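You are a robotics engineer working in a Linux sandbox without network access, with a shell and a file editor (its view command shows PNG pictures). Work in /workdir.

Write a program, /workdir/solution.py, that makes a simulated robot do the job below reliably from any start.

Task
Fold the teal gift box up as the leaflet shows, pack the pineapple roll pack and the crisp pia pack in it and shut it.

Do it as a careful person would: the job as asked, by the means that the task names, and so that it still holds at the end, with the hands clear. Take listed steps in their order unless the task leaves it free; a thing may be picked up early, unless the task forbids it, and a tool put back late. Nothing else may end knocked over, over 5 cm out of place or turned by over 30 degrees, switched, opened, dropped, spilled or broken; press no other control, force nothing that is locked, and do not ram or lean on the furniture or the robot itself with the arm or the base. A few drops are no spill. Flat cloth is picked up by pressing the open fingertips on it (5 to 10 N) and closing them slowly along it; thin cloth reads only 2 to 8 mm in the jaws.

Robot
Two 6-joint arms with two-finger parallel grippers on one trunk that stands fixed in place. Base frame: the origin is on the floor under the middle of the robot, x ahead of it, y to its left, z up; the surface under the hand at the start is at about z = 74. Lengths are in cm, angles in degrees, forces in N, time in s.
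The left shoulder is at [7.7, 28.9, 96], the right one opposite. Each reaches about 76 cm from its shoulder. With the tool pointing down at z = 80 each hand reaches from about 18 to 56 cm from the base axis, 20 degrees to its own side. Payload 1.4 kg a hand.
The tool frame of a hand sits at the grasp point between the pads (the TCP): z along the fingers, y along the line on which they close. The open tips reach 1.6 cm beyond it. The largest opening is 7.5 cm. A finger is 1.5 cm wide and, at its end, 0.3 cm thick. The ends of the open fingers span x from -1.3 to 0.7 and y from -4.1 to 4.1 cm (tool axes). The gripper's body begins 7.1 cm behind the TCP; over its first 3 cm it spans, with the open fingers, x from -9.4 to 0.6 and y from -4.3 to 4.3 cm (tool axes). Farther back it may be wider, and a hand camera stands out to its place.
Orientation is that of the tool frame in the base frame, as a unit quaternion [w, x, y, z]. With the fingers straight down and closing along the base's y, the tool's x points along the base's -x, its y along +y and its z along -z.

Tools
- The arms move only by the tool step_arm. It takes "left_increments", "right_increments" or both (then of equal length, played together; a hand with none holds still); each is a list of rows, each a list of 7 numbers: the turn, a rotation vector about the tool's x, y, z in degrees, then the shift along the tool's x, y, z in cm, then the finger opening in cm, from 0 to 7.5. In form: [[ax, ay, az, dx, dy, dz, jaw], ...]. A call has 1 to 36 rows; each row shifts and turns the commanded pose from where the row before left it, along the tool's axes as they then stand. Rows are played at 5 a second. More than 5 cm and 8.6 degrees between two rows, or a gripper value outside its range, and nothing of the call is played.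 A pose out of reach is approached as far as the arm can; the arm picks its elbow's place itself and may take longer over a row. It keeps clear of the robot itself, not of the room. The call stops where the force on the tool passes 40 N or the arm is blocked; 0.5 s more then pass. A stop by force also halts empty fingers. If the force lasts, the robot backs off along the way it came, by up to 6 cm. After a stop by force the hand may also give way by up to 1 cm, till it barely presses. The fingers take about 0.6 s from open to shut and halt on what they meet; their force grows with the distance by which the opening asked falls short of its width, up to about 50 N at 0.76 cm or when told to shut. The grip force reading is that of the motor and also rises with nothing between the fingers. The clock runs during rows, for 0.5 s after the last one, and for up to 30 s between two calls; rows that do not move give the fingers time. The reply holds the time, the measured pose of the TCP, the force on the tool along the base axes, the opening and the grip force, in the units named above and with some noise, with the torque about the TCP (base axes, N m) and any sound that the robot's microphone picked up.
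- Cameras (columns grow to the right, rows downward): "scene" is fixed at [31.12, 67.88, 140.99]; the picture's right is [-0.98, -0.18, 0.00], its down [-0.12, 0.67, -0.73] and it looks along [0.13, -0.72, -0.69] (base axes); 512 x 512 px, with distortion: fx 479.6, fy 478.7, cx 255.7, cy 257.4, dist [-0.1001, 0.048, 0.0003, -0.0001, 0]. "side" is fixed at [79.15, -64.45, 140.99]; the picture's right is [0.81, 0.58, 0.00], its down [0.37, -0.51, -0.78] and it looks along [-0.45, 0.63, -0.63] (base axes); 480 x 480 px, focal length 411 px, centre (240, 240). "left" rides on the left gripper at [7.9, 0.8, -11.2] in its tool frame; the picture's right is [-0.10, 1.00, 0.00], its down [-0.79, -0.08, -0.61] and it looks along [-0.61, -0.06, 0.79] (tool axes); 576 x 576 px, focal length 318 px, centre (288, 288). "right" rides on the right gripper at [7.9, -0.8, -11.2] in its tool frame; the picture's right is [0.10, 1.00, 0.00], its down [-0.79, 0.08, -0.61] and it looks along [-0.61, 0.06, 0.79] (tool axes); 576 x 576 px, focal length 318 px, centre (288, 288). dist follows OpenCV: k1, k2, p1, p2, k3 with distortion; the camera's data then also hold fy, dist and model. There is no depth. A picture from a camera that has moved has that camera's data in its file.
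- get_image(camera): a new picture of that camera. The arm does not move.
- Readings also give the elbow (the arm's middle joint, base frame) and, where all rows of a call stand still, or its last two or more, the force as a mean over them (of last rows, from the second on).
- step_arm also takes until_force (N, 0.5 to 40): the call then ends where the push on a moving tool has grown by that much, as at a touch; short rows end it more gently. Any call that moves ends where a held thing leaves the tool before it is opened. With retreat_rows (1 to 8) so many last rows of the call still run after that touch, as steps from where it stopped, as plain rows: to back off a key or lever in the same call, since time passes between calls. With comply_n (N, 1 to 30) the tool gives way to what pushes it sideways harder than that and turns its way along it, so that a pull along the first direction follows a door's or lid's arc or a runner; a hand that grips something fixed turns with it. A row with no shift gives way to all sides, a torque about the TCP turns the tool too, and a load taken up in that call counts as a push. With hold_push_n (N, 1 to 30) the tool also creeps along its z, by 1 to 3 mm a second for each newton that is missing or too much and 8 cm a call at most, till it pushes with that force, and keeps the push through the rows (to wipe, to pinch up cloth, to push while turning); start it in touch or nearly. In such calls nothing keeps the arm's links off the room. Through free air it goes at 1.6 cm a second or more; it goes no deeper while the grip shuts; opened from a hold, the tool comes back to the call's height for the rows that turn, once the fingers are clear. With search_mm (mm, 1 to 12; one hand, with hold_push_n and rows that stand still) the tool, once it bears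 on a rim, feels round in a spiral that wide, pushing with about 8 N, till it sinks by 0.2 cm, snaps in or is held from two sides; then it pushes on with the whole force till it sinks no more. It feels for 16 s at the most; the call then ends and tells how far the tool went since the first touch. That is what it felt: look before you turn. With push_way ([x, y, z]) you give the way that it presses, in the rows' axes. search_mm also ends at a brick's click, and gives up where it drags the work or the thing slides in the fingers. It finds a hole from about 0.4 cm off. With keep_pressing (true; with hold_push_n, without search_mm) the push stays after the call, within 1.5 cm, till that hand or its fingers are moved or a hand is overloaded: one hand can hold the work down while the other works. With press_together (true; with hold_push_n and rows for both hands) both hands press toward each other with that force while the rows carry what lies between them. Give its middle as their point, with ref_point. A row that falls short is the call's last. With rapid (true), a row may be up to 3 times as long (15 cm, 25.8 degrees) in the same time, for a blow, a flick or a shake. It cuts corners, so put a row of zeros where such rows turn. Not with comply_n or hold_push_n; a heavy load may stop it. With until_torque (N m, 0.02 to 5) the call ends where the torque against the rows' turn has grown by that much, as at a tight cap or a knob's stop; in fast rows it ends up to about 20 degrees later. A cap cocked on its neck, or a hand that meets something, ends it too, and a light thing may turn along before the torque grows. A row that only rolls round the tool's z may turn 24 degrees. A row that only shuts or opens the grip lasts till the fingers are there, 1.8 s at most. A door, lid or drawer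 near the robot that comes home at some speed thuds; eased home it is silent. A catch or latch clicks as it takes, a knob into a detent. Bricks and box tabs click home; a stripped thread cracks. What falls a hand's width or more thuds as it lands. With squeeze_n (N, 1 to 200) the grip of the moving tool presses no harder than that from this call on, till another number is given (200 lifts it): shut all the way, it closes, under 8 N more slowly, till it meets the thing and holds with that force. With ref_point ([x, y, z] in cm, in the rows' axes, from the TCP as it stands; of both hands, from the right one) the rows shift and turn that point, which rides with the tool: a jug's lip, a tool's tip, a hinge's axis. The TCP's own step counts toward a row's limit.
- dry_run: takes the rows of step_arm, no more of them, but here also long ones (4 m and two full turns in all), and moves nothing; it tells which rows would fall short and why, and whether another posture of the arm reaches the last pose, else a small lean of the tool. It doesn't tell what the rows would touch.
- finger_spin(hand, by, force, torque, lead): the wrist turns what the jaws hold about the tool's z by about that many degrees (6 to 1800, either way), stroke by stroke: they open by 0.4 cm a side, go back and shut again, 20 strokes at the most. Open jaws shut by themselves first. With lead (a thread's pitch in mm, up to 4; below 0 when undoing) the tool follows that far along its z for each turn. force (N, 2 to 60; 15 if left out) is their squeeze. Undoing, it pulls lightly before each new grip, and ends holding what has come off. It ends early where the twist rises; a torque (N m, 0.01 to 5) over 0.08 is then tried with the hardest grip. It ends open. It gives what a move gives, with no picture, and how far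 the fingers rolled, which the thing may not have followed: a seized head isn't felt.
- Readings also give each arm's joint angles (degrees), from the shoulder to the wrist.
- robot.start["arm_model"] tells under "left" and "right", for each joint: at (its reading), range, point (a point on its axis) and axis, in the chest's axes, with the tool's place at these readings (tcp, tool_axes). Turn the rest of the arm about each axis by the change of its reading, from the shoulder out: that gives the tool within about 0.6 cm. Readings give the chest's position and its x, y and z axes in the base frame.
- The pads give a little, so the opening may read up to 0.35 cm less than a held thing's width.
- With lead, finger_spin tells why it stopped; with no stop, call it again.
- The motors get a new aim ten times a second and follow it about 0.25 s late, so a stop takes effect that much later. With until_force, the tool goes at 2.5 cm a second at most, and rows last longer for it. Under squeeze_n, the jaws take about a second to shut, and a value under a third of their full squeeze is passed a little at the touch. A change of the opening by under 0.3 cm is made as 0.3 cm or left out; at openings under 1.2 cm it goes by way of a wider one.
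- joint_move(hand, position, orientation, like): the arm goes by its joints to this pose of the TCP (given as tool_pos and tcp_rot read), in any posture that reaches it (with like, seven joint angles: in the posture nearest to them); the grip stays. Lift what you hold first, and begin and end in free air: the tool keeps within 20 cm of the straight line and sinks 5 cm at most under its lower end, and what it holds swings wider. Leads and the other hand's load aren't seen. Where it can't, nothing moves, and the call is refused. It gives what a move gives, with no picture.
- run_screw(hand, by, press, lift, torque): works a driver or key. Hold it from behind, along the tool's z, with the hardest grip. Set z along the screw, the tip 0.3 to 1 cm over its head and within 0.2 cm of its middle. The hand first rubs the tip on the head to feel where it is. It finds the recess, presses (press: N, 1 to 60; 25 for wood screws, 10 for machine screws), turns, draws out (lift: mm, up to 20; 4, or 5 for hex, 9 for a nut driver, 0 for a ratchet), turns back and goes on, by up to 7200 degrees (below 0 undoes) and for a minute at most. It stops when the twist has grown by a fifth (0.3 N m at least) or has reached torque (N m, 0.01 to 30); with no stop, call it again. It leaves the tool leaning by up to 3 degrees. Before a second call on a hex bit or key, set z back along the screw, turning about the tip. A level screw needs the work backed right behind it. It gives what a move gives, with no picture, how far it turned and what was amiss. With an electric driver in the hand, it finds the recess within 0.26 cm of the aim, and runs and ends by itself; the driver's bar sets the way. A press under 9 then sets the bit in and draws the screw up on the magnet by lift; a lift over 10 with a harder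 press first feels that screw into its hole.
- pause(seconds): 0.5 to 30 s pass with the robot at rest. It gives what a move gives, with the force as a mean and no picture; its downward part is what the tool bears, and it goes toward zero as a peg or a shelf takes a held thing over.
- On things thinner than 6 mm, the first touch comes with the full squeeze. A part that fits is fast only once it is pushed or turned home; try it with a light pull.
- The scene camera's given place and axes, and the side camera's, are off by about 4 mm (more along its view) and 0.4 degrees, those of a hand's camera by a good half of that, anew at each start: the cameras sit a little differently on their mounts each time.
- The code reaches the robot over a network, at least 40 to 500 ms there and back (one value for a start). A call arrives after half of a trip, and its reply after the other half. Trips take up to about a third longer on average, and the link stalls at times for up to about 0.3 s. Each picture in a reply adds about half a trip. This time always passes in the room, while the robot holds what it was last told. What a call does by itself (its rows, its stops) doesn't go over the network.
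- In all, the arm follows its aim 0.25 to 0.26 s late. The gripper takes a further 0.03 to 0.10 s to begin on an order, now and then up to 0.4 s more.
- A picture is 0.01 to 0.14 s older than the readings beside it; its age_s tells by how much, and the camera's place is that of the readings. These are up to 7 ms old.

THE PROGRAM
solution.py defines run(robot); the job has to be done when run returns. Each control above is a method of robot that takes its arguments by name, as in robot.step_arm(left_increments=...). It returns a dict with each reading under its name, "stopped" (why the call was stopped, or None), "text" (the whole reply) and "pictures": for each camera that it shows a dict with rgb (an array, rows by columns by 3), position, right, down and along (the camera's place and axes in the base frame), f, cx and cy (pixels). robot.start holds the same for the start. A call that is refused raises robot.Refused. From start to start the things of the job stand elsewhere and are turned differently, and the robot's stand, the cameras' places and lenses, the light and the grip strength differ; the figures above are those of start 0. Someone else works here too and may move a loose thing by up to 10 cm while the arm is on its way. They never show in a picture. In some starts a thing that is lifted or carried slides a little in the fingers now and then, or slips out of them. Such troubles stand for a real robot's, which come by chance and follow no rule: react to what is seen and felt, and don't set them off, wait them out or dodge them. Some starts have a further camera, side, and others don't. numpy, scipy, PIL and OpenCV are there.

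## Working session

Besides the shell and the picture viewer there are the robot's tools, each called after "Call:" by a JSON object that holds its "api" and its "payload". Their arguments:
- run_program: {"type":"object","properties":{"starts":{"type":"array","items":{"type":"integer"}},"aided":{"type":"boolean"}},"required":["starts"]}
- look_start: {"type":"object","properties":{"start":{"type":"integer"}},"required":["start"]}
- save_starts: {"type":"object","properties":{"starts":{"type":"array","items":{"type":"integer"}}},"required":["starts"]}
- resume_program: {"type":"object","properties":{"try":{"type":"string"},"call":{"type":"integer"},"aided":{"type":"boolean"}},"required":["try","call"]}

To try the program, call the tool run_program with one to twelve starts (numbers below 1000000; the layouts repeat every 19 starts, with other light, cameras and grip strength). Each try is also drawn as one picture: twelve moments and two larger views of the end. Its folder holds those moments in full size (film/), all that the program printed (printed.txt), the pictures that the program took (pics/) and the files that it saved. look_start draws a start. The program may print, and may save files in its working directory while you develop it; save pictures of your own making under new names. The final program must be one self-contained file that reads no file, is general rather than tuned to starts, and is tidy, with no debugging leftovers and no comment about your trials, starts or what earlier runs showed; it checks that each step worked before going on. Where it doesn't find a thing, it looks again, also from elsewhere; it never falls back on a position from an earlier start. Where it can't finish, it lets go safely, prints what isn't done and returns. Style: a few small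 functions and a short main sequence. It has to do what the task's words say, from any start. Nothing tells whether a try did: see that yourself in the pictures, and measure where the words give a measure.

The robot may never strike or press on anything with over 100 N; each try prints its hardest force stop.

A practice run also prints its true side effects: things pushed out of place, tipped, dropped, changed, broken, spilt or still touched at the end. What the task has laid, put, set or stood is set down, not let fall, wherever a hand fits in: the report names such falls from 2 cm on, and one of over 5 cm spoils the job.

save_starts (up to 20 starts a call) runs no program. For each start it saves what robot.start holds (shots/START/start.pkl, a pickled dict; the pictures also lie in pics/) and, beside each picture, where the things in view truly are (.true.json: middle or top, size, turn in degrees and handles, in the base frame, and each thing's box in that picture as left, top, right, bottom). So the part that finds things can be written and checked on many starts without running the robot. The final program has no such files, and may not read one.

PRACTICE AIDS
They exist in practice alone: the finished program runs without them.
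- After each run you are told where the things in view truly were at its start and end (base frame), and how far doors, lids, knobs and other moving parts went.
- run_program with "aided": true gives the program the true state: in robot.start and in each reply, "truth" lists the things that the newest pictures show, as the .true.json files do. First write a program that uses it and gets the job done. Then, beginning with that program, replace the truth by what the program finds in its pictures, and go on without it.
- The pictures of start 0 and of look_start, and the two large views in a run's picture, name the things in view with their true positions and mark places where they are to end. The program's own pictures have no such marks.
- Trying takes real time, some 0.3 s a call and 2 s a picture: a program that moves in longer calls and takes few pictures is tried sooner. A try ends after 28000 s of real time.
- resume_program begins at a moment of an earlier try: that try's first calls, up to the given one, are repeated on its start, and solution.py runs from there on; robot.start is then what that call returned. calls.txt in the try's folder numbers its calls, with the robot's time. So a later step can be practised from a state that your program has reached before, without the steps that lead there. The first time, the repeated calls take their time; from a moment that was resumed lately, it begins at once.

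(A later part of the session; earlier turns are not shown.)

```bash
cd /workdir && cat dev/hz.py; cat dev/harness
```

```text
"""dev harness: logs every call and look, saves states for resuming"""
import sys,glob,pickle,os,traceback,time; sys.path.insert(0,'/workdir/dev')
import job
from job import *
np.set_printoptions(precision=2,suppress=True,linewidth=220)
SHORT={'front':'F','back':'B','left front ear':'LFe','right front ear':'RFe','left back ear':'LBe','right back ear':'RBe','left outer':'LO','left top':'LT','left inner':'LI','right outer':'RO','right top':'RT','right inner':'RI','lid':'lid','left wing':'LW','right wing':'RW','tuck':'tk'}
def short(n):
    n=n[14:].replace('wall top','top').replace(' wall','').replace('lid wing','wing').replace(' flap',''); return SHORT.get(n)
def caller():
    S=[f for f in traceback.extract_stack() if f.filename.endswith(('job.py','solution.py')) and f.name not in('run','insist','<lambda>','<dictcomp>','<genexpr>')]
    return '>'.join(f.name for f in S[-2:])+(f':{S[-1].lineno}' if S else '')
class Spy:
    def __init__(s,robot): s._r=robot; s.start=robot.start; s.Refused=robot.Refused; s.n=0; s.box=None; s.ang={}; s.shown={}; s.tb=None; s.packs={}; s.out=open('log.txt','a'); s.clock=0; s.take(robot.start)
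    def take(s,r):
        for t in r.get('truth') or []:
            n=t['name']
            if n=='teal gift box': s.tb=np.array([*t['centre'][:2],(t['yaw']+270)%360-180,t['tilt']]); s.fresh=True
            elif 'pack' in n: s.packs[n[:5]]=np.array([*t['centre'],t['yaw'],t['tilt']])
            elif short(n): s.ang[short(n)]=t['now']
    def log(s,*a): print(*a,file=s.out,flush=True)
    def __getattr__(s,n):
        f=getattr(s._r,n)
        def g(**k):
            s.n+=1
            try: r=f(**k)
            except s.Refused as e: s.log(f'! #{s.n} REFUSED {caller()} {str(e)[:300]}'); s.n-=1; raise
            s.take(r); s.clock=r.get('clock',s.clock)
            if n=='step_arm':
                o=[]
                for side,H in s.box.hands.items():
                    H.read(r)
                    if side+'_increments' in k: pickle.dump((s.n,side,caller(),H.aim,H.joints,H.drag,H.trim,H.push,np.array(k[side+'_increments'])),open('kin.pkl','ab'))
                    if side+'_increments' in k: o.append(f"{side[0].upper()} at {apply(np.linalg.inv(s.box.pose),H.tip()).round(1)} err {(H.tip()-apply(H.goal,TIP)).round(1)} w {H.width:.2f}/{r[side+'_gripper_force']:.1f} F {np.round(r[side+'_contact_force'])} gap {gap(H.sent,H.reading)[0]:.1f}")
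                s.log(f'  {s.n} {s.clock} {caller()}',*o,*[l for l in r['text'].split('\n') if l.startswith('heard')])
                if r['stopped'] or 'short' in r['text']: s.log(f'! #{s.n} {caller()}',r['stopped'],[l[:300] for l in r['text'].split('\n') if 'short' in l])
                if DEEP and any(d in caller() for d in DEEP): s.peek()
            return r
        return g
    def peek(s):
        s.ang={}; [s.get_image(camera=c) for c in s.box.cameras]; s.log('      true',s.tb,' '.join(f'{k}={s.ang[k]:.0f}' for k in SHORT.values() if k in s.ang and abs(s.ang[k]-s.shown.get(k,0))>1)); s.shown.update({k:v for k,v in s.ang.items() if abs(v-s.shown.get(k,0))>1})
DEEP=()
def dump(box):
    keep=box.robot,box.views; box.views=[]
    for o in (box,*box.hands.values()): o.robot=None
    b=pickle.dumps(box); box.views=keep[1]
    for o in (box,*box.hands.values()): o.robot=keep[0]
    return b
_look=Box.look
def look(box,*a,**k):
    s=box.robot; s.ang={}; s.fresh=False; pickle.dump((dump(box),a,{n:(list(v) if n=='cameras' else v) for n,v in k.items()}),open(f'pre{s.n+1}.pkl','wb')); n=s.n+1; _look(box,*a,**k)
    ev=np.hstack([v.covered(box.rims(box.state)) for v in box.views]); F=box.folds; o=[]
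    for name,sh in SHORT.items():
        t=s.ang.get(sh)
        if name in box.fixed and abs((t or F[name])-F[name])<4: continue
        if abs(F[name])>3.5 or abs(t or 0)>3.5: o.append(f"{sh}={F[name]:.0f}"+('?' if box.spread(name)>5 else '')+('' if t is None else f'/{t:.0f}' if abs(t-F[name])>2.5 else '.'))
    if 'tuck' in caller():
        H=box.hands['left']; o.append('purchase %.1f'%np.linalg.norm((apply(np.linalg.inv(box.pose),H.tip(-H.jaw/2))-job.lid_point('lid',23.4,box['lid']))[::2]))
    s.log(f"#{n} {caller()} {box.state[:3].round(1)} d{(box.state[:3]-s.tb[:3]).round(1) if s.fresh else ''}"+(f' tilt {s.tb[3]}' if s.fresh and s.tb[3]>1 else '')+f" q{ev.sum()/(abs(ev).sum()+1e-9):.2f}",*o)
Box.look=look
def wrap(name):
    f=getattr(job,name)
    def g(views,colour,*a,**k):
        p=f(views,colour,*a,**k); s=SPY[0]
        s.log(f'#{s.n} {caller()} {name} {colour}',None if p is None else np.r_[p[:3,3],np.degrees(np.arctan2(p[1,0],p[0,0]))].round(1),'true',s.packs.get('pinea' if colour=='yellow' else 'crisp')); return p
    setattr(job,name,g)
wrap('find_pack'); wrap('fit_pack'); SPY=[None]
def drive(robot,steps=None,parent=None,first=None,deep=(),at=None):
    """parent: run number; resumes at the step named first"""
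    global DEEP; DEEP=deep
    s=SPY[0]=Spy(robot); steps=steps or [f for f,_ in job.STEPS]; start=os.getcwd().split('_')[-1]
    if parent:
        d=f'/workdir/runs/{parent}_{start}/'
        s.n,b=(at-1,pickle.load(open(d+f'pre{at}.pkl','rb'))[0]) if at else pickle.load(open(d+f'at_{first}.pkl','rb')); box=pickle.loads(b)
        for o in (box,*box.hands.values()): o.robot=s
        L,R=box.hands.values(); L.other,R.other=R,L
        for H in L,R: H.__dict__.setdefault('levelled',0.); H.clicks=0; H.astray=False
        box.__dict__.setdefault('fixed',set()); box.__dict__.setdefault('filled',False)
        names=[f.__name__ for f in steps]; steps=steps[names.index(first) if first in names else 0:]
    else: L=Hand(s,'left'); box=Box(s,[L,L.other])
    s.box=box
    for f in steps:
        pickle.dump((s.n,dump(box)),open(f'at_{f.__name__}.pkl','wb')); s.log(f'== {f.__name__} after call {s.n} t={s.clock}')
        try: f(box,*box.hands.values())
        except Trouble as e: print('STOP in',f.__name__,str(e)[:200]); s.log('== STOP',e); return
    pickle.dump((s.n,dump(box)),open('at_end.pkl','wb')); s.log(f'== end after call {s.n} t={s.clock}')
#!/bin/bash
# usage: dev/harness "args to hz.drive after robot"
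cat > /workdir/solution.py <<EOT
import sys; sys.path.insert(0,'/workdir/dev')
import hz
from job import *
def run(robot): hz.drive(robot${1:+,$1})
EOT
cat /workdir/solution.py
```

```bash
cd /workdir && cat > /tmp/m.py <<'E'
import sys,glob,cv2,numpy as np,os
d=f'runs/{sys.argv[1]}/pics/'; a,b=int(sys.argv[2]),int(sys.argv[3])
N=sorted(int(os.path.basename(f).split('_')[0]) for f in glob.glob(d+'*_scene.png'))
N=[n for n in N if a<=n<=b]; print(N)
T=[]
for n in N:
    r=[]
    for k,c in ((3,'side'),(2,'left'),(1,'right')):
        f=d+f'{n+k:03d}_{c}.png'
        im=cv2.imread(f) if os.path.exists(f) else np.zeros((480,480,3),'uint8')
        if c=='side': im=im[110:330,130:350]
        im=cv2.resize(im,(290,290)); cv2.putText(im,str(n+k),(2,16),0,.6,(0,255,255),2); r.append(im)
    T.append(np.hstack(r))
if len(T)%2: T.append(T[0]*0)
h=len(T)//2
cv2.imwrite('/tmp/a.png',np.hstack([np.vstack(T[:h]),np.vstack(T[h:])]))
E
dev/py /tmp/m.py 180_start201 740 830; sed -n '720,830p' runs/180_start201/calls.txt | grep -v get_image | tr '\n' ';'
```

```text
[752, 756, 760, 768, 782, 789, 798, 808, 812, 816, 824]
720 1067.6 s step_arm;721 1070.2 s step_arm;722 1071.6 s step_arm;723 1074.3 s step_arm;736 1081.8 s step_arm;737 1084.1 s step_arm;738 1085.8 s step_arm;739 1087.4 s step_arm;744 1094.3 s step_arm;745 1095.4 s step_arm;746 1101.0 s pause;747 1104.9 s step_arm;748 1106.0 s step_arm;749 1107.0 s step_arm;750 1109.1 s step_arm;751 1110.8 s step_arm;752 1113.3 s step_arm;753 1118.4 s step_arm;758 1123.0 s step_arm;759 1125.2 s step_arm;760 1126.9 s step_arm;765 1135.5 s step_arm;766 1136.6 s step_arm;767 1137.6 s step_arm;768 1138.8 s step_arm;769 1154.5 s pause;774 1157.3 s step_arm;775 1159.0 s step_arm;776 1161.7 s step_arm;777 1163.1 s step_arm;778 1164.8 s step_arm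;779 1167.8 s step_arm;792 1176.2 s step_arm;793 1178.3 s step_arm;794 1180.0 s step_arm;795 1181.6 s step_arm;800 1187.8 s step_arm;801 1188.8 s step_arm;802 1194.5 s pause;803 1198.3 s step_arm;804 1199.4 s step_arm;805 1200.5 s step_arm;806 1202.5 s step_arm;807 1204.2 s step_arm;808 1206.7 s step_arm;809 1212.2 s step_arm;814 1219.1 s step_arm;815 1220.9 s step_arm;816 1221.9 s step_arm;821 1230.1 s step_arm;822 1231.2 s step_arm;823 1246.8 s pause;828 1249.6 s step_arm;829 1251.3 s step_arm;830 1254.4 s step_arm;
```

View /tmp/a.png

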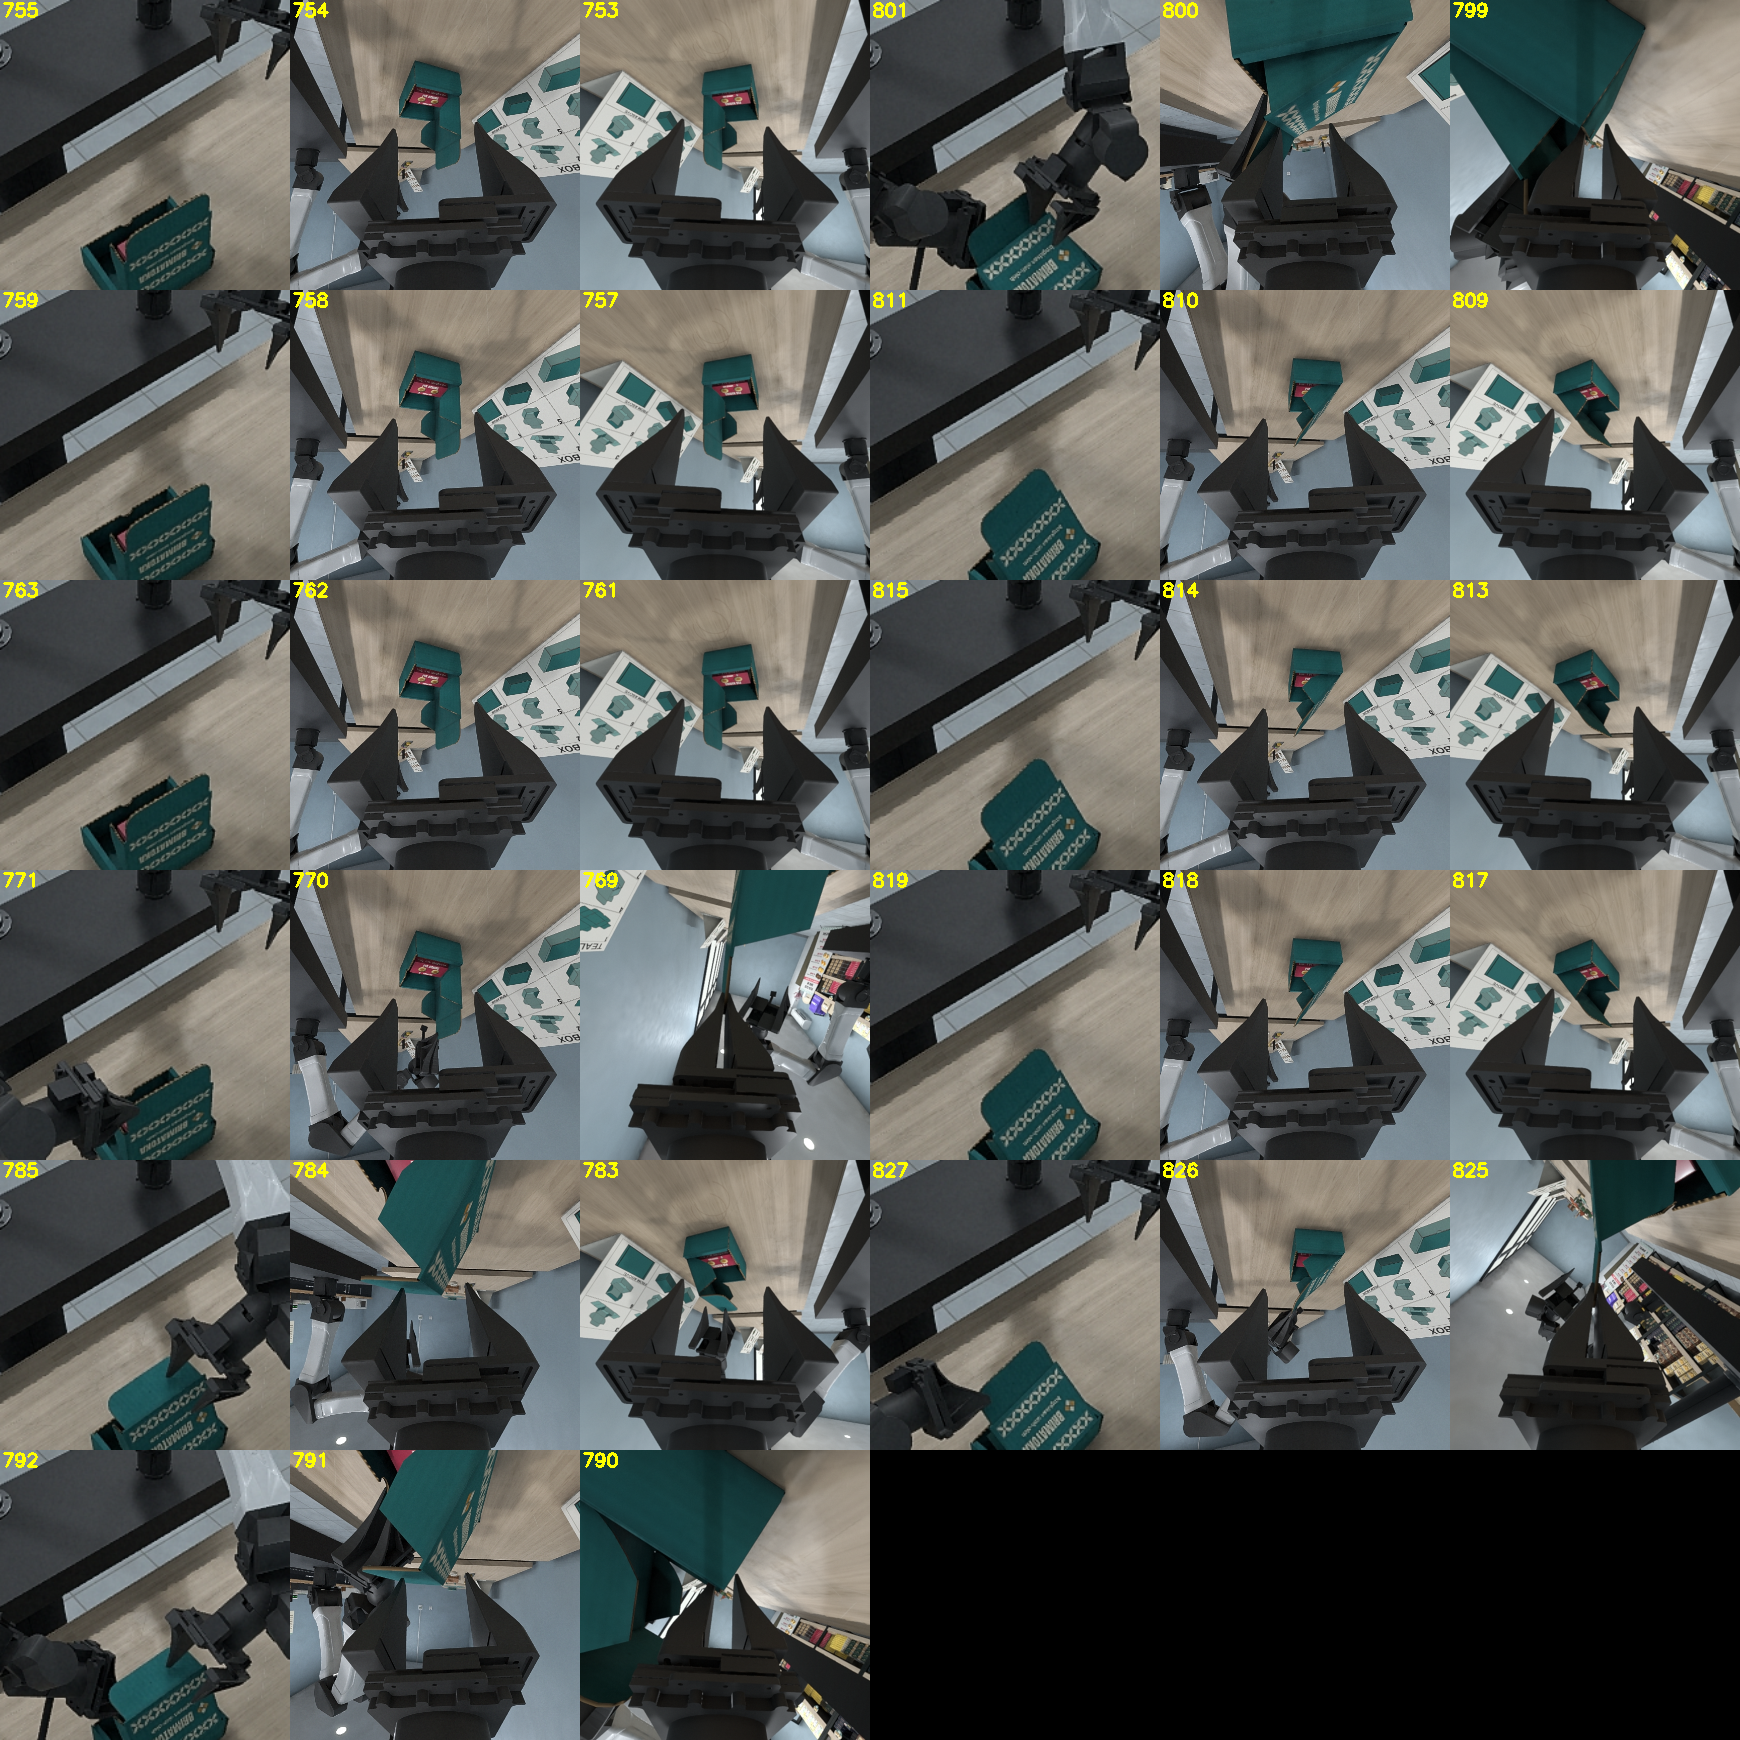

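```bash
cd /workdir && sed -i "s/im\[110:330,130:350\]/im[180:400,170:390]/" /tmp/m.py && cat > /tmp/m2.py <<'E'
import sys,glob,cv2,numpy as np,os
T=[]
for spec in sys.argv[1:]:
    run,ns=spec.split(':'); r=[]
    for n in ns.split(','):
        im=cv2.imread(glob.glob(f'runs/{run}/pics/{n}_*.png')[0])[60:400,100:440]
        im=cv2.convertScaleAbs(im,alpha=1.5); cv2.putText(im,run[-3:]+' '+n,(2,16),0,.6,(0,255,255),2); r.append(im)
    T.append(r)
w=max(map(len,T)); cv2.imwrite('/tmp/b.png',np.vstack([np.hstack(r+[r[0]*0]*(w-len(r))) for r in T]))
E
ls runs/180_start201/pics | grep left.png | awk -F_ '$1>680' | tr '\n' ' '; echo; for s in 203 205; do ls runs/180_start$s/pics | grep left.png | tail -14 | tr '\n' ' '; echo; done; sed -n '640,724p' runs/180_start201/calls.txt | grep -v get_image | tr '\n' ';'
```

```text
690_left.png 699_left.png 709_left.png 727_left.png 736_left.png 754_left.png 758_left.png 762_left.png 770_left.png 784_left.png 791_left.png 800_left.png 810_left.png 814_left.png 818_left.png 826_left.png 840_left.png 847_left.png 854_left.png 864_left.png 868_left.png 872_left.png 880_left.png 894_left.png 901_left.png 910_left.png 920_left.png 924_left.png 928_left.png 936_left.png 950_left.png 957_left.png 966_left.png 976_left.png 
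607_left.png 625_left.png 629_left.png 633_left.png 642_left.png 655_left.png 663_left.png 669_left.png 676_left.png 683_left.png 691_left.png 698_left.png 703_left.png 713_left.png 
630_left.png 649_left.png 653_left.png 657_left.png 666_left.png 680_left.png 688_left.png 694_left.png 701_left.png 708_left.png 716_left.png 723_left.png 728_left.png 738_left.png 
641 919.2 s step_arm;642 920.3 s step_arm;643 921.6 s step_arm;644 922.6 s step_arm;645 924.1 s step_arm;646 925.3 s step_arm;647 926.6 s step_arm;648 928.0 s step_arm;649 929.3 s step_arm;650 930.6 s step_arm;651 932.1 s step_arm;652 933.1 s step_arm;653 934.4 s step_arm;654 935.8 s step_arm;655 938.9 s step_arm;657 941.7 s step_arm;658 942.9 s step_arm;659 944.0 s step_arm;664 947.4 s step_arm;665 949.5 s step_arm;666 951.2 s step_arm;667 954.1 s step_arm;668 957.5 s step_arm;673 961.9 s step_arm;674 963.0 s step_arm;675 964.8 s step_arm;676 965.9 s step_arm;677 967.8 s step_arm;678 969.4 s step_arm;683 973.6 s step_arm;684 974.7 s step_arm;685 979.4 s step_arm;686 980.4 s step_arm;687 982.9 s step_arm;688 984.0 s step_arm;689 985.2 s step_arm;690 1000.9 s pause;691 1005.8 s step_arm;692 1008.1 s step_arm;693 1009.3 s step_arm;694 1011.0 s step_arm;695 1012.5 s step_arm;696 1014.9 s step_arm;701 1019.2 s step_arm;702 1021.1 s step_arm;703 1022.2 s step_arm;704 1024.0 s step_arm;705 1025.7 s step_arm;710 1030.3 s step_arm;711 1031.3 s step_arm;712 1037.0 s step_arm;713 1038.1 s step_arm;714 1040.6 s step_arm;715 1041.7 s step_arm;716 1042.8 s step_arm;717 1058.4 s pause;718 1063.7 s step_arm;719 1066.4 s step_arm;720 1067.6 s step_arm;721 1070.2 s step_arm;722 1071.6 s step_arm;723 1074.3 s step_arm;
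```

```bash
cd /workdir && dev/py /tmp/m2.py 180_start201:784,791,800,790,799 180_start201:840,847,854,846,853 180_start201:894,901,910,900,909 180_start203:655,663,669,662,668 180_start205:680,688,694,687,693
```

```text
(no output)
```

View /tmp/b.png

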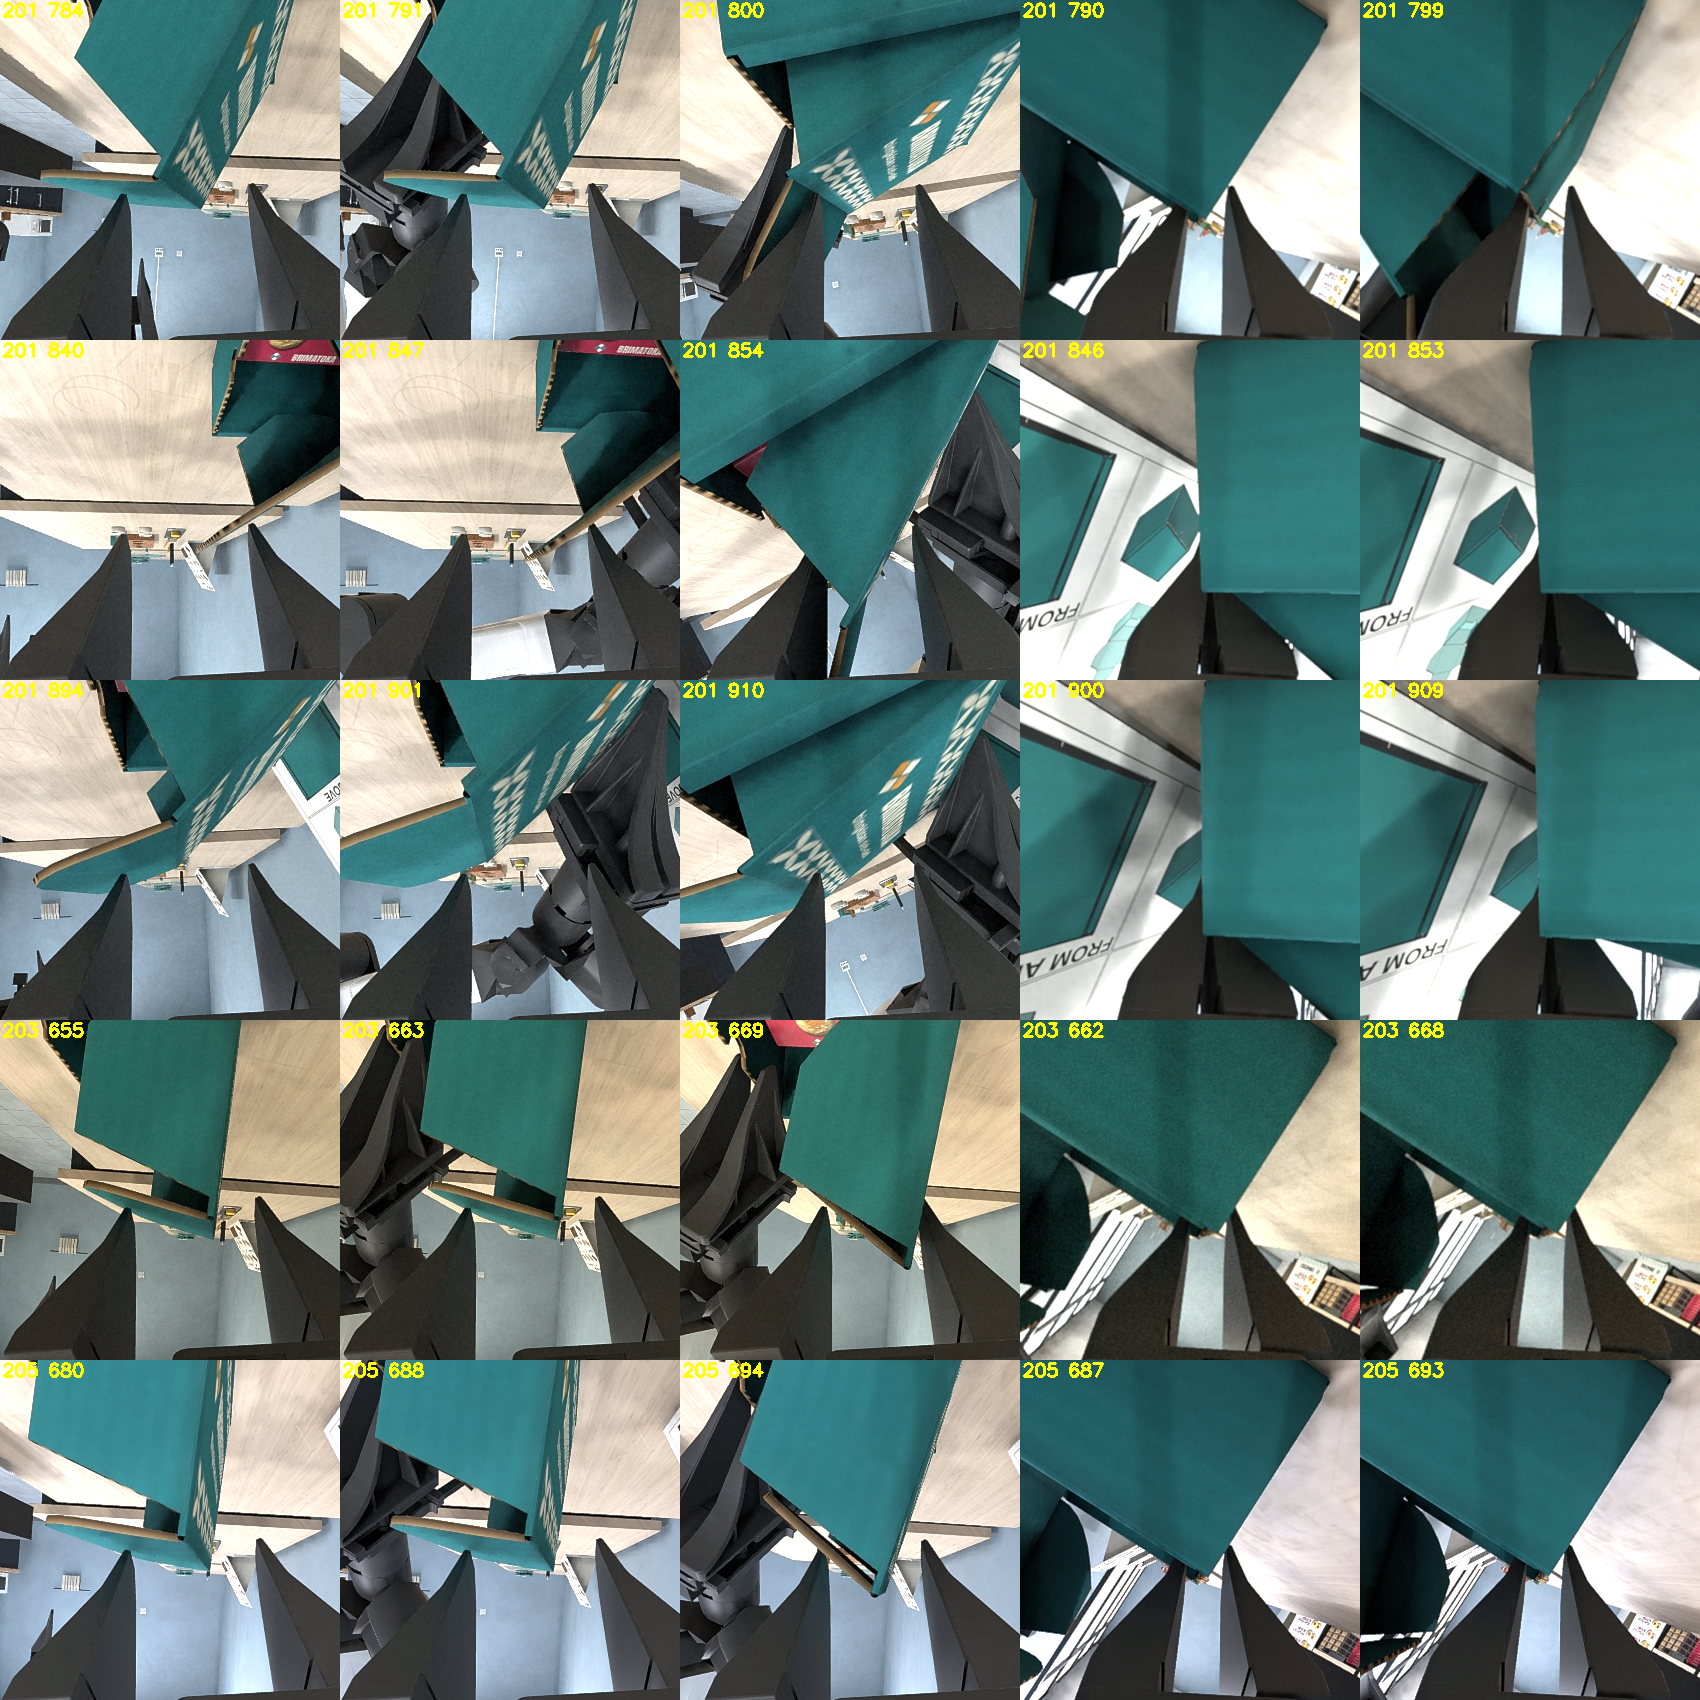

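```bash
cd /workdir && for f in $(grep -l "shut the lid" runs/1[4-8]*/printed.txt); do d=$(dirname $f); echo "$d troubles=$(grep -c 'trying to shut the lid' $f) end='$(tail -1 $f | cut -c1-50)' log=$(test -f $d/log.txt && tail -1 $d/log.txt | cut -c1-40) calls=$(tail -1 $d/calls.txt)"; done; sed -n 25,100p dev/job.py; sed -n 381,404p dev/job.py
```

```text
runs/143_start113 troubles=1 end='The box is folded, packed and shut.' log= calls=737 1127.9 s get_image
runs/143_start114 troubles=1 end='The box is folded, packed and shut.' log= calls=713 1039.7 s get_image
runs/143_start119 troubles=3 end='Stopped: could not shut the lid. Not done: shut th' log= calls=792 1294.5 s step_arm
runs/144_start113 troubles=3 end='STOP in close_box could not shut the lid' log=== STOP could not shut the lid calls=765 1154.5 s get_image
runs/144_start119 troubles=3 end='STOP in close_box could not shut the lid' log=== STOP could not shut the lid calls=796 1302.9 s get_image
runs/146_start113 troubles=1 end='Trouble while trying to shut the lid: the tuck fla' log=== end after call 744 t=1126.5 calls=744 1127.3 s get_image
runs/147_start119 troubles=2 end='Trouble while trying to shut the lid: the tuck fla' log=== end after call 829 t=1359.5 calls=829 1360.8 s get_image
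runs/155_start146 troubles=3 end='Stopped: could not shut the lid. Not done: shut th' log= calls=855 1219.9 s step_arm
runs/167_start168 troubles=1 end='Stopped: could not shut the lid. Not done: shut th' log= calls=810 1314.1 s step_arm
runs/167_start171 troubles=4 end='Stopped: could not shut the lid. Not done: shut th' log= calls=826 1208.6 s step_arm
runs/180_start201 troubles=4 end='Stopped: could not shut the lid. Not done: shut th' log= calls=955 1470.0 s step_arm


def sided(hand, point, heading, pitch, lean=0, aside=0.):
    """A pose that is given for the left hand, mirrored for the right."""
    return hand_at(np.multiply(point, (1, hand.sign, 1)), attitude(hand.sign * heading, pitch, hand.sign * lean), hand.sign * aside)


def pinch(hand, x, y, slant, off=0.):
    """The tool pose, on the flat blank, that takes a panel by its faces from the hand's side and the blank's end."""
    end, out, cosine, sine = np.sign(x) * EX, hand.sign * EY, np.cos(np.radians(slant)), np.sin(np.radians(slant))
    along, across = -cosine * end - sine * out, cosine * out - sine * end
    return hand_at((x, hand.sign * y, CARD / 2 + off), np.c_[across, np.cross(along, across), along])


def crease(length, angle):
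    """The moment in N cm that bends a crease of this length to an angle."""
    return .022 * length * min(angle, .37 * angle + 8.2)


def easiest(hand, options, poses):
    """The first option whose poses the arm reaches with ease, or else the one that it reaches best."""
    leeways = []
    for option in options:
        leeways.append(min(map(hand.leeway, poses(option))))
        if leeways[-1] >= 5:
            break
    return options[np.argmax(leeways)]


def rest_pose(hand):
    return sided(hand, (34, 25, TABLE + 23), -65, 35)


def withdraw(*hands):
    play({hand: hand.plan(moved(hand.goal, z=max(TABLE + 15 - hand.goal[2, 3], 0)), rest_pose(hand), jaw=[hand.jaw, OPEN], step=4, rest=3)
          for hand in hands}, squeeze_n=200)
    for hand in hands:
        if hand.astray:
            hand.realign()


def clamp(hand, panel, squeeze):
    hand.grip(0, squeeze)
    if not .08 < hand.width < 1:
        raise Trouble(f'the {panel} is not between the fingers')


def back_off(hand):
    """Let go where the hand stands and leave along the fingers."""
    hand.rebase()
    here = hand.goal
    for pose in here, moved(here @ frame(origin=-4 * EZ), z=2):
        with suppress(Trouble):
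            hand.move(pose, jaw=min(hand.width + 1.5, OPEN), rest=3)
    with suppress(Trouble):
        withdraw(hand)


def insist(box, task, done, action, *hands, tries=4):
    """Repeat an action of these hands until the pictures show that it has worked."""
    for _ in range(tries):
        if done():
            return
        try:
            action(box, *hands)
        except Trouble as trouble:
            print(f'Trouble while trying to {task}: {trouble}')
            for hand in hands:
                back_off(hand)
            box.look({name: max(angle, -5) for name, angle in box.folds.items() if abs(angle) > 8}, loose=1.5)
    if not done():
        raise Trouble(f'could not {task}')


def survey(box, *hands):
    """Find the blank, and learn from pictures of it where the hands and cameras truly are."""
def lean_lid(box, hand, wall):
    hand.move(moved(lid_grip(hand, box.pose, wall), z=-.1), push=-5 * EZ, step=.5)
    hand.settle(.35, 1)
    box.look({'back': wall})


def hold_lid(box, hand, wall):
    """Pinch the standing lid and press the box to the table with it."""
    now = max(box['back'], 74)
    hand.move(lid_grip(hand, box.pose, now, 14, .5), jaw=6, squeeze=200)
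    hand.move(lid_grip(hand, box.pose, now, off=.3), lid_grip(hand, box.pose, now), step=1.5)
    hand.settle(.3, 1)
    clamp(hand, 'lid', 50)
    lean_lid(box, hand, wall)


def let_slip(box, hand):
    """Open a pinch and leave to the side."""
    hand.move(hand.goal, rest=2)
    hand.grip(4.5)
    hand.move(moved(hand.goal, *8.5 * hand.sign * box.pose[:3, 1] + EZ))
    withdraw(hand)
```

```bash
cd /workdir && grep -n "^class \|^def \|    def " dev/core.py dev/model.py dev/sight.py; sed -n '/^class Hand/,$p' dev/core.py
```

```text
dev/core.py:22:class Trouble(Exception):
dev/core.py:26:def turn(axis, degrees):
dev/core.py:30:def turn_vector(rotation):
dev/core.py:34:def frame(rotation=np.eye(3), origin=(0, 0, 0)):
dev/core.py:40:def moved(pose, x=0., y=0., z=0.):
dev/core.py:44:def apply(pose, points):
dev/core.py:48:def gap(a, b):
dev/core.py:54:def blend(a, b, share):
dev/core.py:59:def attitude(heading, pitch=25, lean=0):
dev/core.py:64:def hand_at(point, rotation, aside=0.):
dev/core.py:69:class Arm:
dev/core.py:72:    def __init__(self, start, side):
dev/core.py:88:    def chain(self, joints):
dev/core.py:97:    def invert(self, pose, joints, offset=0):
dev/core.py:109:    def droop(self, joints):
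dev/core.py:114:    def true_pose(self, joints=None, error=None):
dev/core.py:119:    def solve(self, pose, near):
dev/core.py:125:    def leeway(self, pose):
dev/core.py:130:    def room(self, joints):
dev/core.py:136:    def read(self, reply):
dev/core.py:142:    def rebase(self):
dev/core.py:147:    def order(self):
dev/core.py:154:    def orders(self, count=1):
dev/core.py:157:    def rows(self, pose, jaw):
dev/core.py:165:    def links(self):
dev/core.py:170:    def tip(self, aside=0.):
dev/core.py:173:    def lag(self):
dev/core.py:176:    def level(self, height):
dev/core.py:184:class Hand(Arm):
dev/core.py:187:    def __init__(self, robot, side, other=None):
dev/core.py:192:    def plan(self, *poses, jaw=None, push=(0, 0, 0), step=3., swing=7., rest=1):
dev/core.py:214:    def move(self, *poses, squeeze=None, **how):
dev/core.py:217:    def settle(self, within=.15, tries=3, limit=2.):
dev/core.py:231:    def grip(self, jaw, squeeze=200, rest=4):
dev/core.py:235:    def realign(self):
dev/core.py:245:def play(plans, **options):
dev/model.py:6:def mirrored(half):
dev/model.py:10:def blank_panels():
dev/model.py:35:def panel_pose(name, folds):
dev/sight.py:14:def twist(numbers):
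dev/sight.py:18:def place(x, y, yaw):
dev/sight.py:22:def along_outline(corners, spacing):
dev/sight.py:37:def box_rims(box, folds):
dev/sight.py:44:def sample(image, pixels):
dev/sight.py:48:def square_to(ways):
dev/sight.py:52:class View:
dev/sight.py:55:    def __init__(self, camera, picture):
dev/sight.py:61:    def project(self, points, pose=None):
dev/sight.py:71:    def sort_pixels(self, hiding):
dev/sight.py:83:    def trace_edges(self, teal):
dev/sight.py:95:    def faces(self, rims, pose=None):
dev/sight.py:102:    def paint(self, pixels, shrink=1):
dev/sight.py:109:    def covered(self, rims):
dev/sight.py:114:    def silhouette(self, rims):
dev/sight.py:123:    def match(self, rims, reach):
dev/sight.py:132:def finger_mount(views, mount):
dev/sight.py:146:class Box:
dev/sight.py:151:    def __init__(self, robot, hands):
dev/sight.py:161:    def __getitem__(self, name):
dev/sight.py:164:    def spread(self, name):
dev/sight.py:168:    def doubt(self, name, spread, expected=None):
dev/sight.py:175:    def fix(self, folds):
dev/sight.py:182:    def pose(self):
dev/sight.py:186:    def folds(self):
dev/sight.py:189:    def height(self, name):
dev/sight.py:193:    def holds(self, pose):
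dev/sight.py:197:    def rims(self, state):
dev/sight.py:200:    def camera_pose(self, view, state):
dev/sight.py:206:    def view(self, camera, picture=None):
dev/sight.py:219:    def search(self, views, reach, sweep):
dev/sight.py:234:    def scan(self, views):
dev/sight.py:239:        def merit(state):
dev/sight.py:249:    def offsets(self, views, matches, state):
dev/sight.py:255:    def fit(self, views, reaches=(16, 10, 6, 4, 3)):
dev/sight.py:274:    def cover(self, state):
dev/sight.py:278:    def best_cover(self, **choices):
dev/sight.py:284:    def fits(self):
dev/sight.py:289:    def photograph(self, cameras=None):
dev/sight.py:292:    def look(self, expected=None, loose=1., creep=2., reaches=(16, 10, 6, 4, 3), cameras=None):
dev/sight.py:312:    def measure(self, name, most=125):
dev/sight.py:317:        def brown(view, angle):
dev/sight.py:322:        def merit(angle):
dev/sight.py:330:    def calibrate_hands(self, final=False):
dev/sight.py:339:def pack_evidence(view, colour):
dev/sight.py:350:def pack_cover(views, evidences, pose):
dev/sight.py:360:def fit_pack(views, colour, pose, moves=PACK_MOVES, least=.6):
dev/sight.py:371:def find_pack(views, colour):
class Hand(Arm):
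    """An arm that moves."""

    def __init__(self, robot, side, other=None):
        super().__init__(robot.start, side)
        self.robot, self.clicks, self.astray = robot, 0, False
        self.other = other or Hand(robot, 'right' if side == 'left' else 'left', self)

    def plan(self, *poses, jaw=None, push=(0, 0, 0), step=3., swing=7., rest=1):
        """Orders through the poses, with an opening and a force to exert: one for all poses or one for each."""
        pushes = np.broadcast_to(np.asarray(push, float), (len(poses), 3))
        jaws = np.broadcast_to(self.jaw if jaw is None else jaw, len(poses))
        way, aim, goal, force, opening = [], self.aim, self.goal, self.push, jaws[0]
        for pose, wanted, width in zip(poses, pushes, jaws):
            distance, angle = gap(goal, pose)
            travel = np.abs(self.solve(pose, aim)[0] - aim).max()
            count = int(max(distance / step, angle / swing, travel / step / 3.5, np.linalg.norm(wanted - force) / (4 if wanted.any() else 9))) + 1
            for share in np.arange(1, count + 1) / count:
                aim, miss = self.solve(blend(goal, pose, share), aim)
                if miss > 6:
                    raise Trouble(f'the {self.side} hand cannot reach {np.round(pose[:3, 3])}')
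                way.append((aim, force + share * (wanted - force), opening + share * (width - opening)))
            goal, force, opening = pose, wanted, width
        self.goal, orders = goal, []
        for aim, self.push, self.jaw in way:
            self.drag = np.clip(self.drag + 10 * (aim - self.aim), -STICTION, STICTION)
            self.aim, self.trim = aim, self.trim * .7
            orders += self.orders()
        return orders + self.orders(rest)

    def move(self, *poses, squeeze=None, **how):
        play({self: self.plan(*poses, **how)}, **({'squeeze_n': squeeze} if squeeze else {}))

    def settle(self, within=.15, tries=3, limit=2.):
        """Correct what friction and load have left of the way to the goal."""
        for _ in range(tries):
            if self.lag() < within:
                break
            if self.lag() > 5:
                raise Trouble(f'the {self.side} hand is caught')
            miss = self.aim - self.joints
            off = np.abs(miss) > [.08, .1, .1, .2, .2, .3]
            onward = miss * self.drag > .5 * np.abs(miss) * STICTION
            self.trim = np.clip(self.trim + off * miss * np.where(onward, 1, .4), -limit * 20 / STIFFNESS ** .6, limit * 20 / STIFFNESS ** .6)
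            self.drag = np.where(off, np.sign(miss) * STICTION, self.drag)
            play({self: self.orders(2)})

    def grip(self, jaw, squeeze=200, rest=4):
        self.jaw = jaw
        play({self: self.orders(rest)}, squeeze_n=squeeze)

    def realign(self):
        """A row that falls short shifts the pose from which the rows count. This sets it again, in free air."""
        self.sent = self.order()
        x, y, z, w = Rotation.from_matrix(self.sent[:3, :3]).as_quat()
        with suppress(self.robot.Refused):
            self.read(self.robot.joint_move(hand=self.side, position=self.sent[:3, 3].tolist(), orientation=[w, x, y, z],
                                            like=np.insert(self.aim, 2, 0).tolist()))
            self.astray = False


def play(plans, **options):
    """Play the orders of one hand or of both together."""
    robot, done, length = next(iter(plans)).robot, 0, max(map(len, plans.values()))
    while done < length:
        rows, owners, before = {hand: [] for hand in plans}, [], {hand: hand.sent for hand in plans}
        while done < length and len(owners) < 33:
            new = {hand: hand.rows(*orders[min(done, len(orders) - 1)]) for hand, orders in plans.items()}
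            count = max(map(len, new.values()))
            for hand in plans:
                rows[hand] += new[hand] + (count - len(new[hand])) * [[0.] * 6 + new[hand][-1][6:]]
            done += 1
            owners += count * [done]
        try:
            reply = robot.step_arm(**{hand.side + '_increments': rows[hand] for hand in plans}, **options)
        except robot.Refused as refusal:
            for hand in plans:
                hand.sent = before[hand]
            raise Trouble(str(refusal))
        lost = re.search(r'row (\d+).*held thing left', reply['stopped'] or '')
        short = re.search(r'short by ([\d.]+) cm and ([\d.]+) degrees', reply['text'])
        for hand in plans:
            hand.read(reply)
            hand.astray |= bool(short)
            if reply['stopped']:
                hand.sent = hand.reading
        hand.clicks = hand.other.clicks = hand.clicks + reply['text'].count('click')
        if reply['stopped'] and hand.other not in plans:
            hand.other.read(reply)
            hand.other.sent = hand.other.reading
            play({hand.other: hand.other.orders()})
        if lost:
            done = owners[int(lost[1]) - 1]
        elif reply['stopped'] or short and (float(short[1]) > .3 or float(short[2]) > 8):
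            raise Trouble(reply['stopped'] or f'the arm fell {short[0]}')
```

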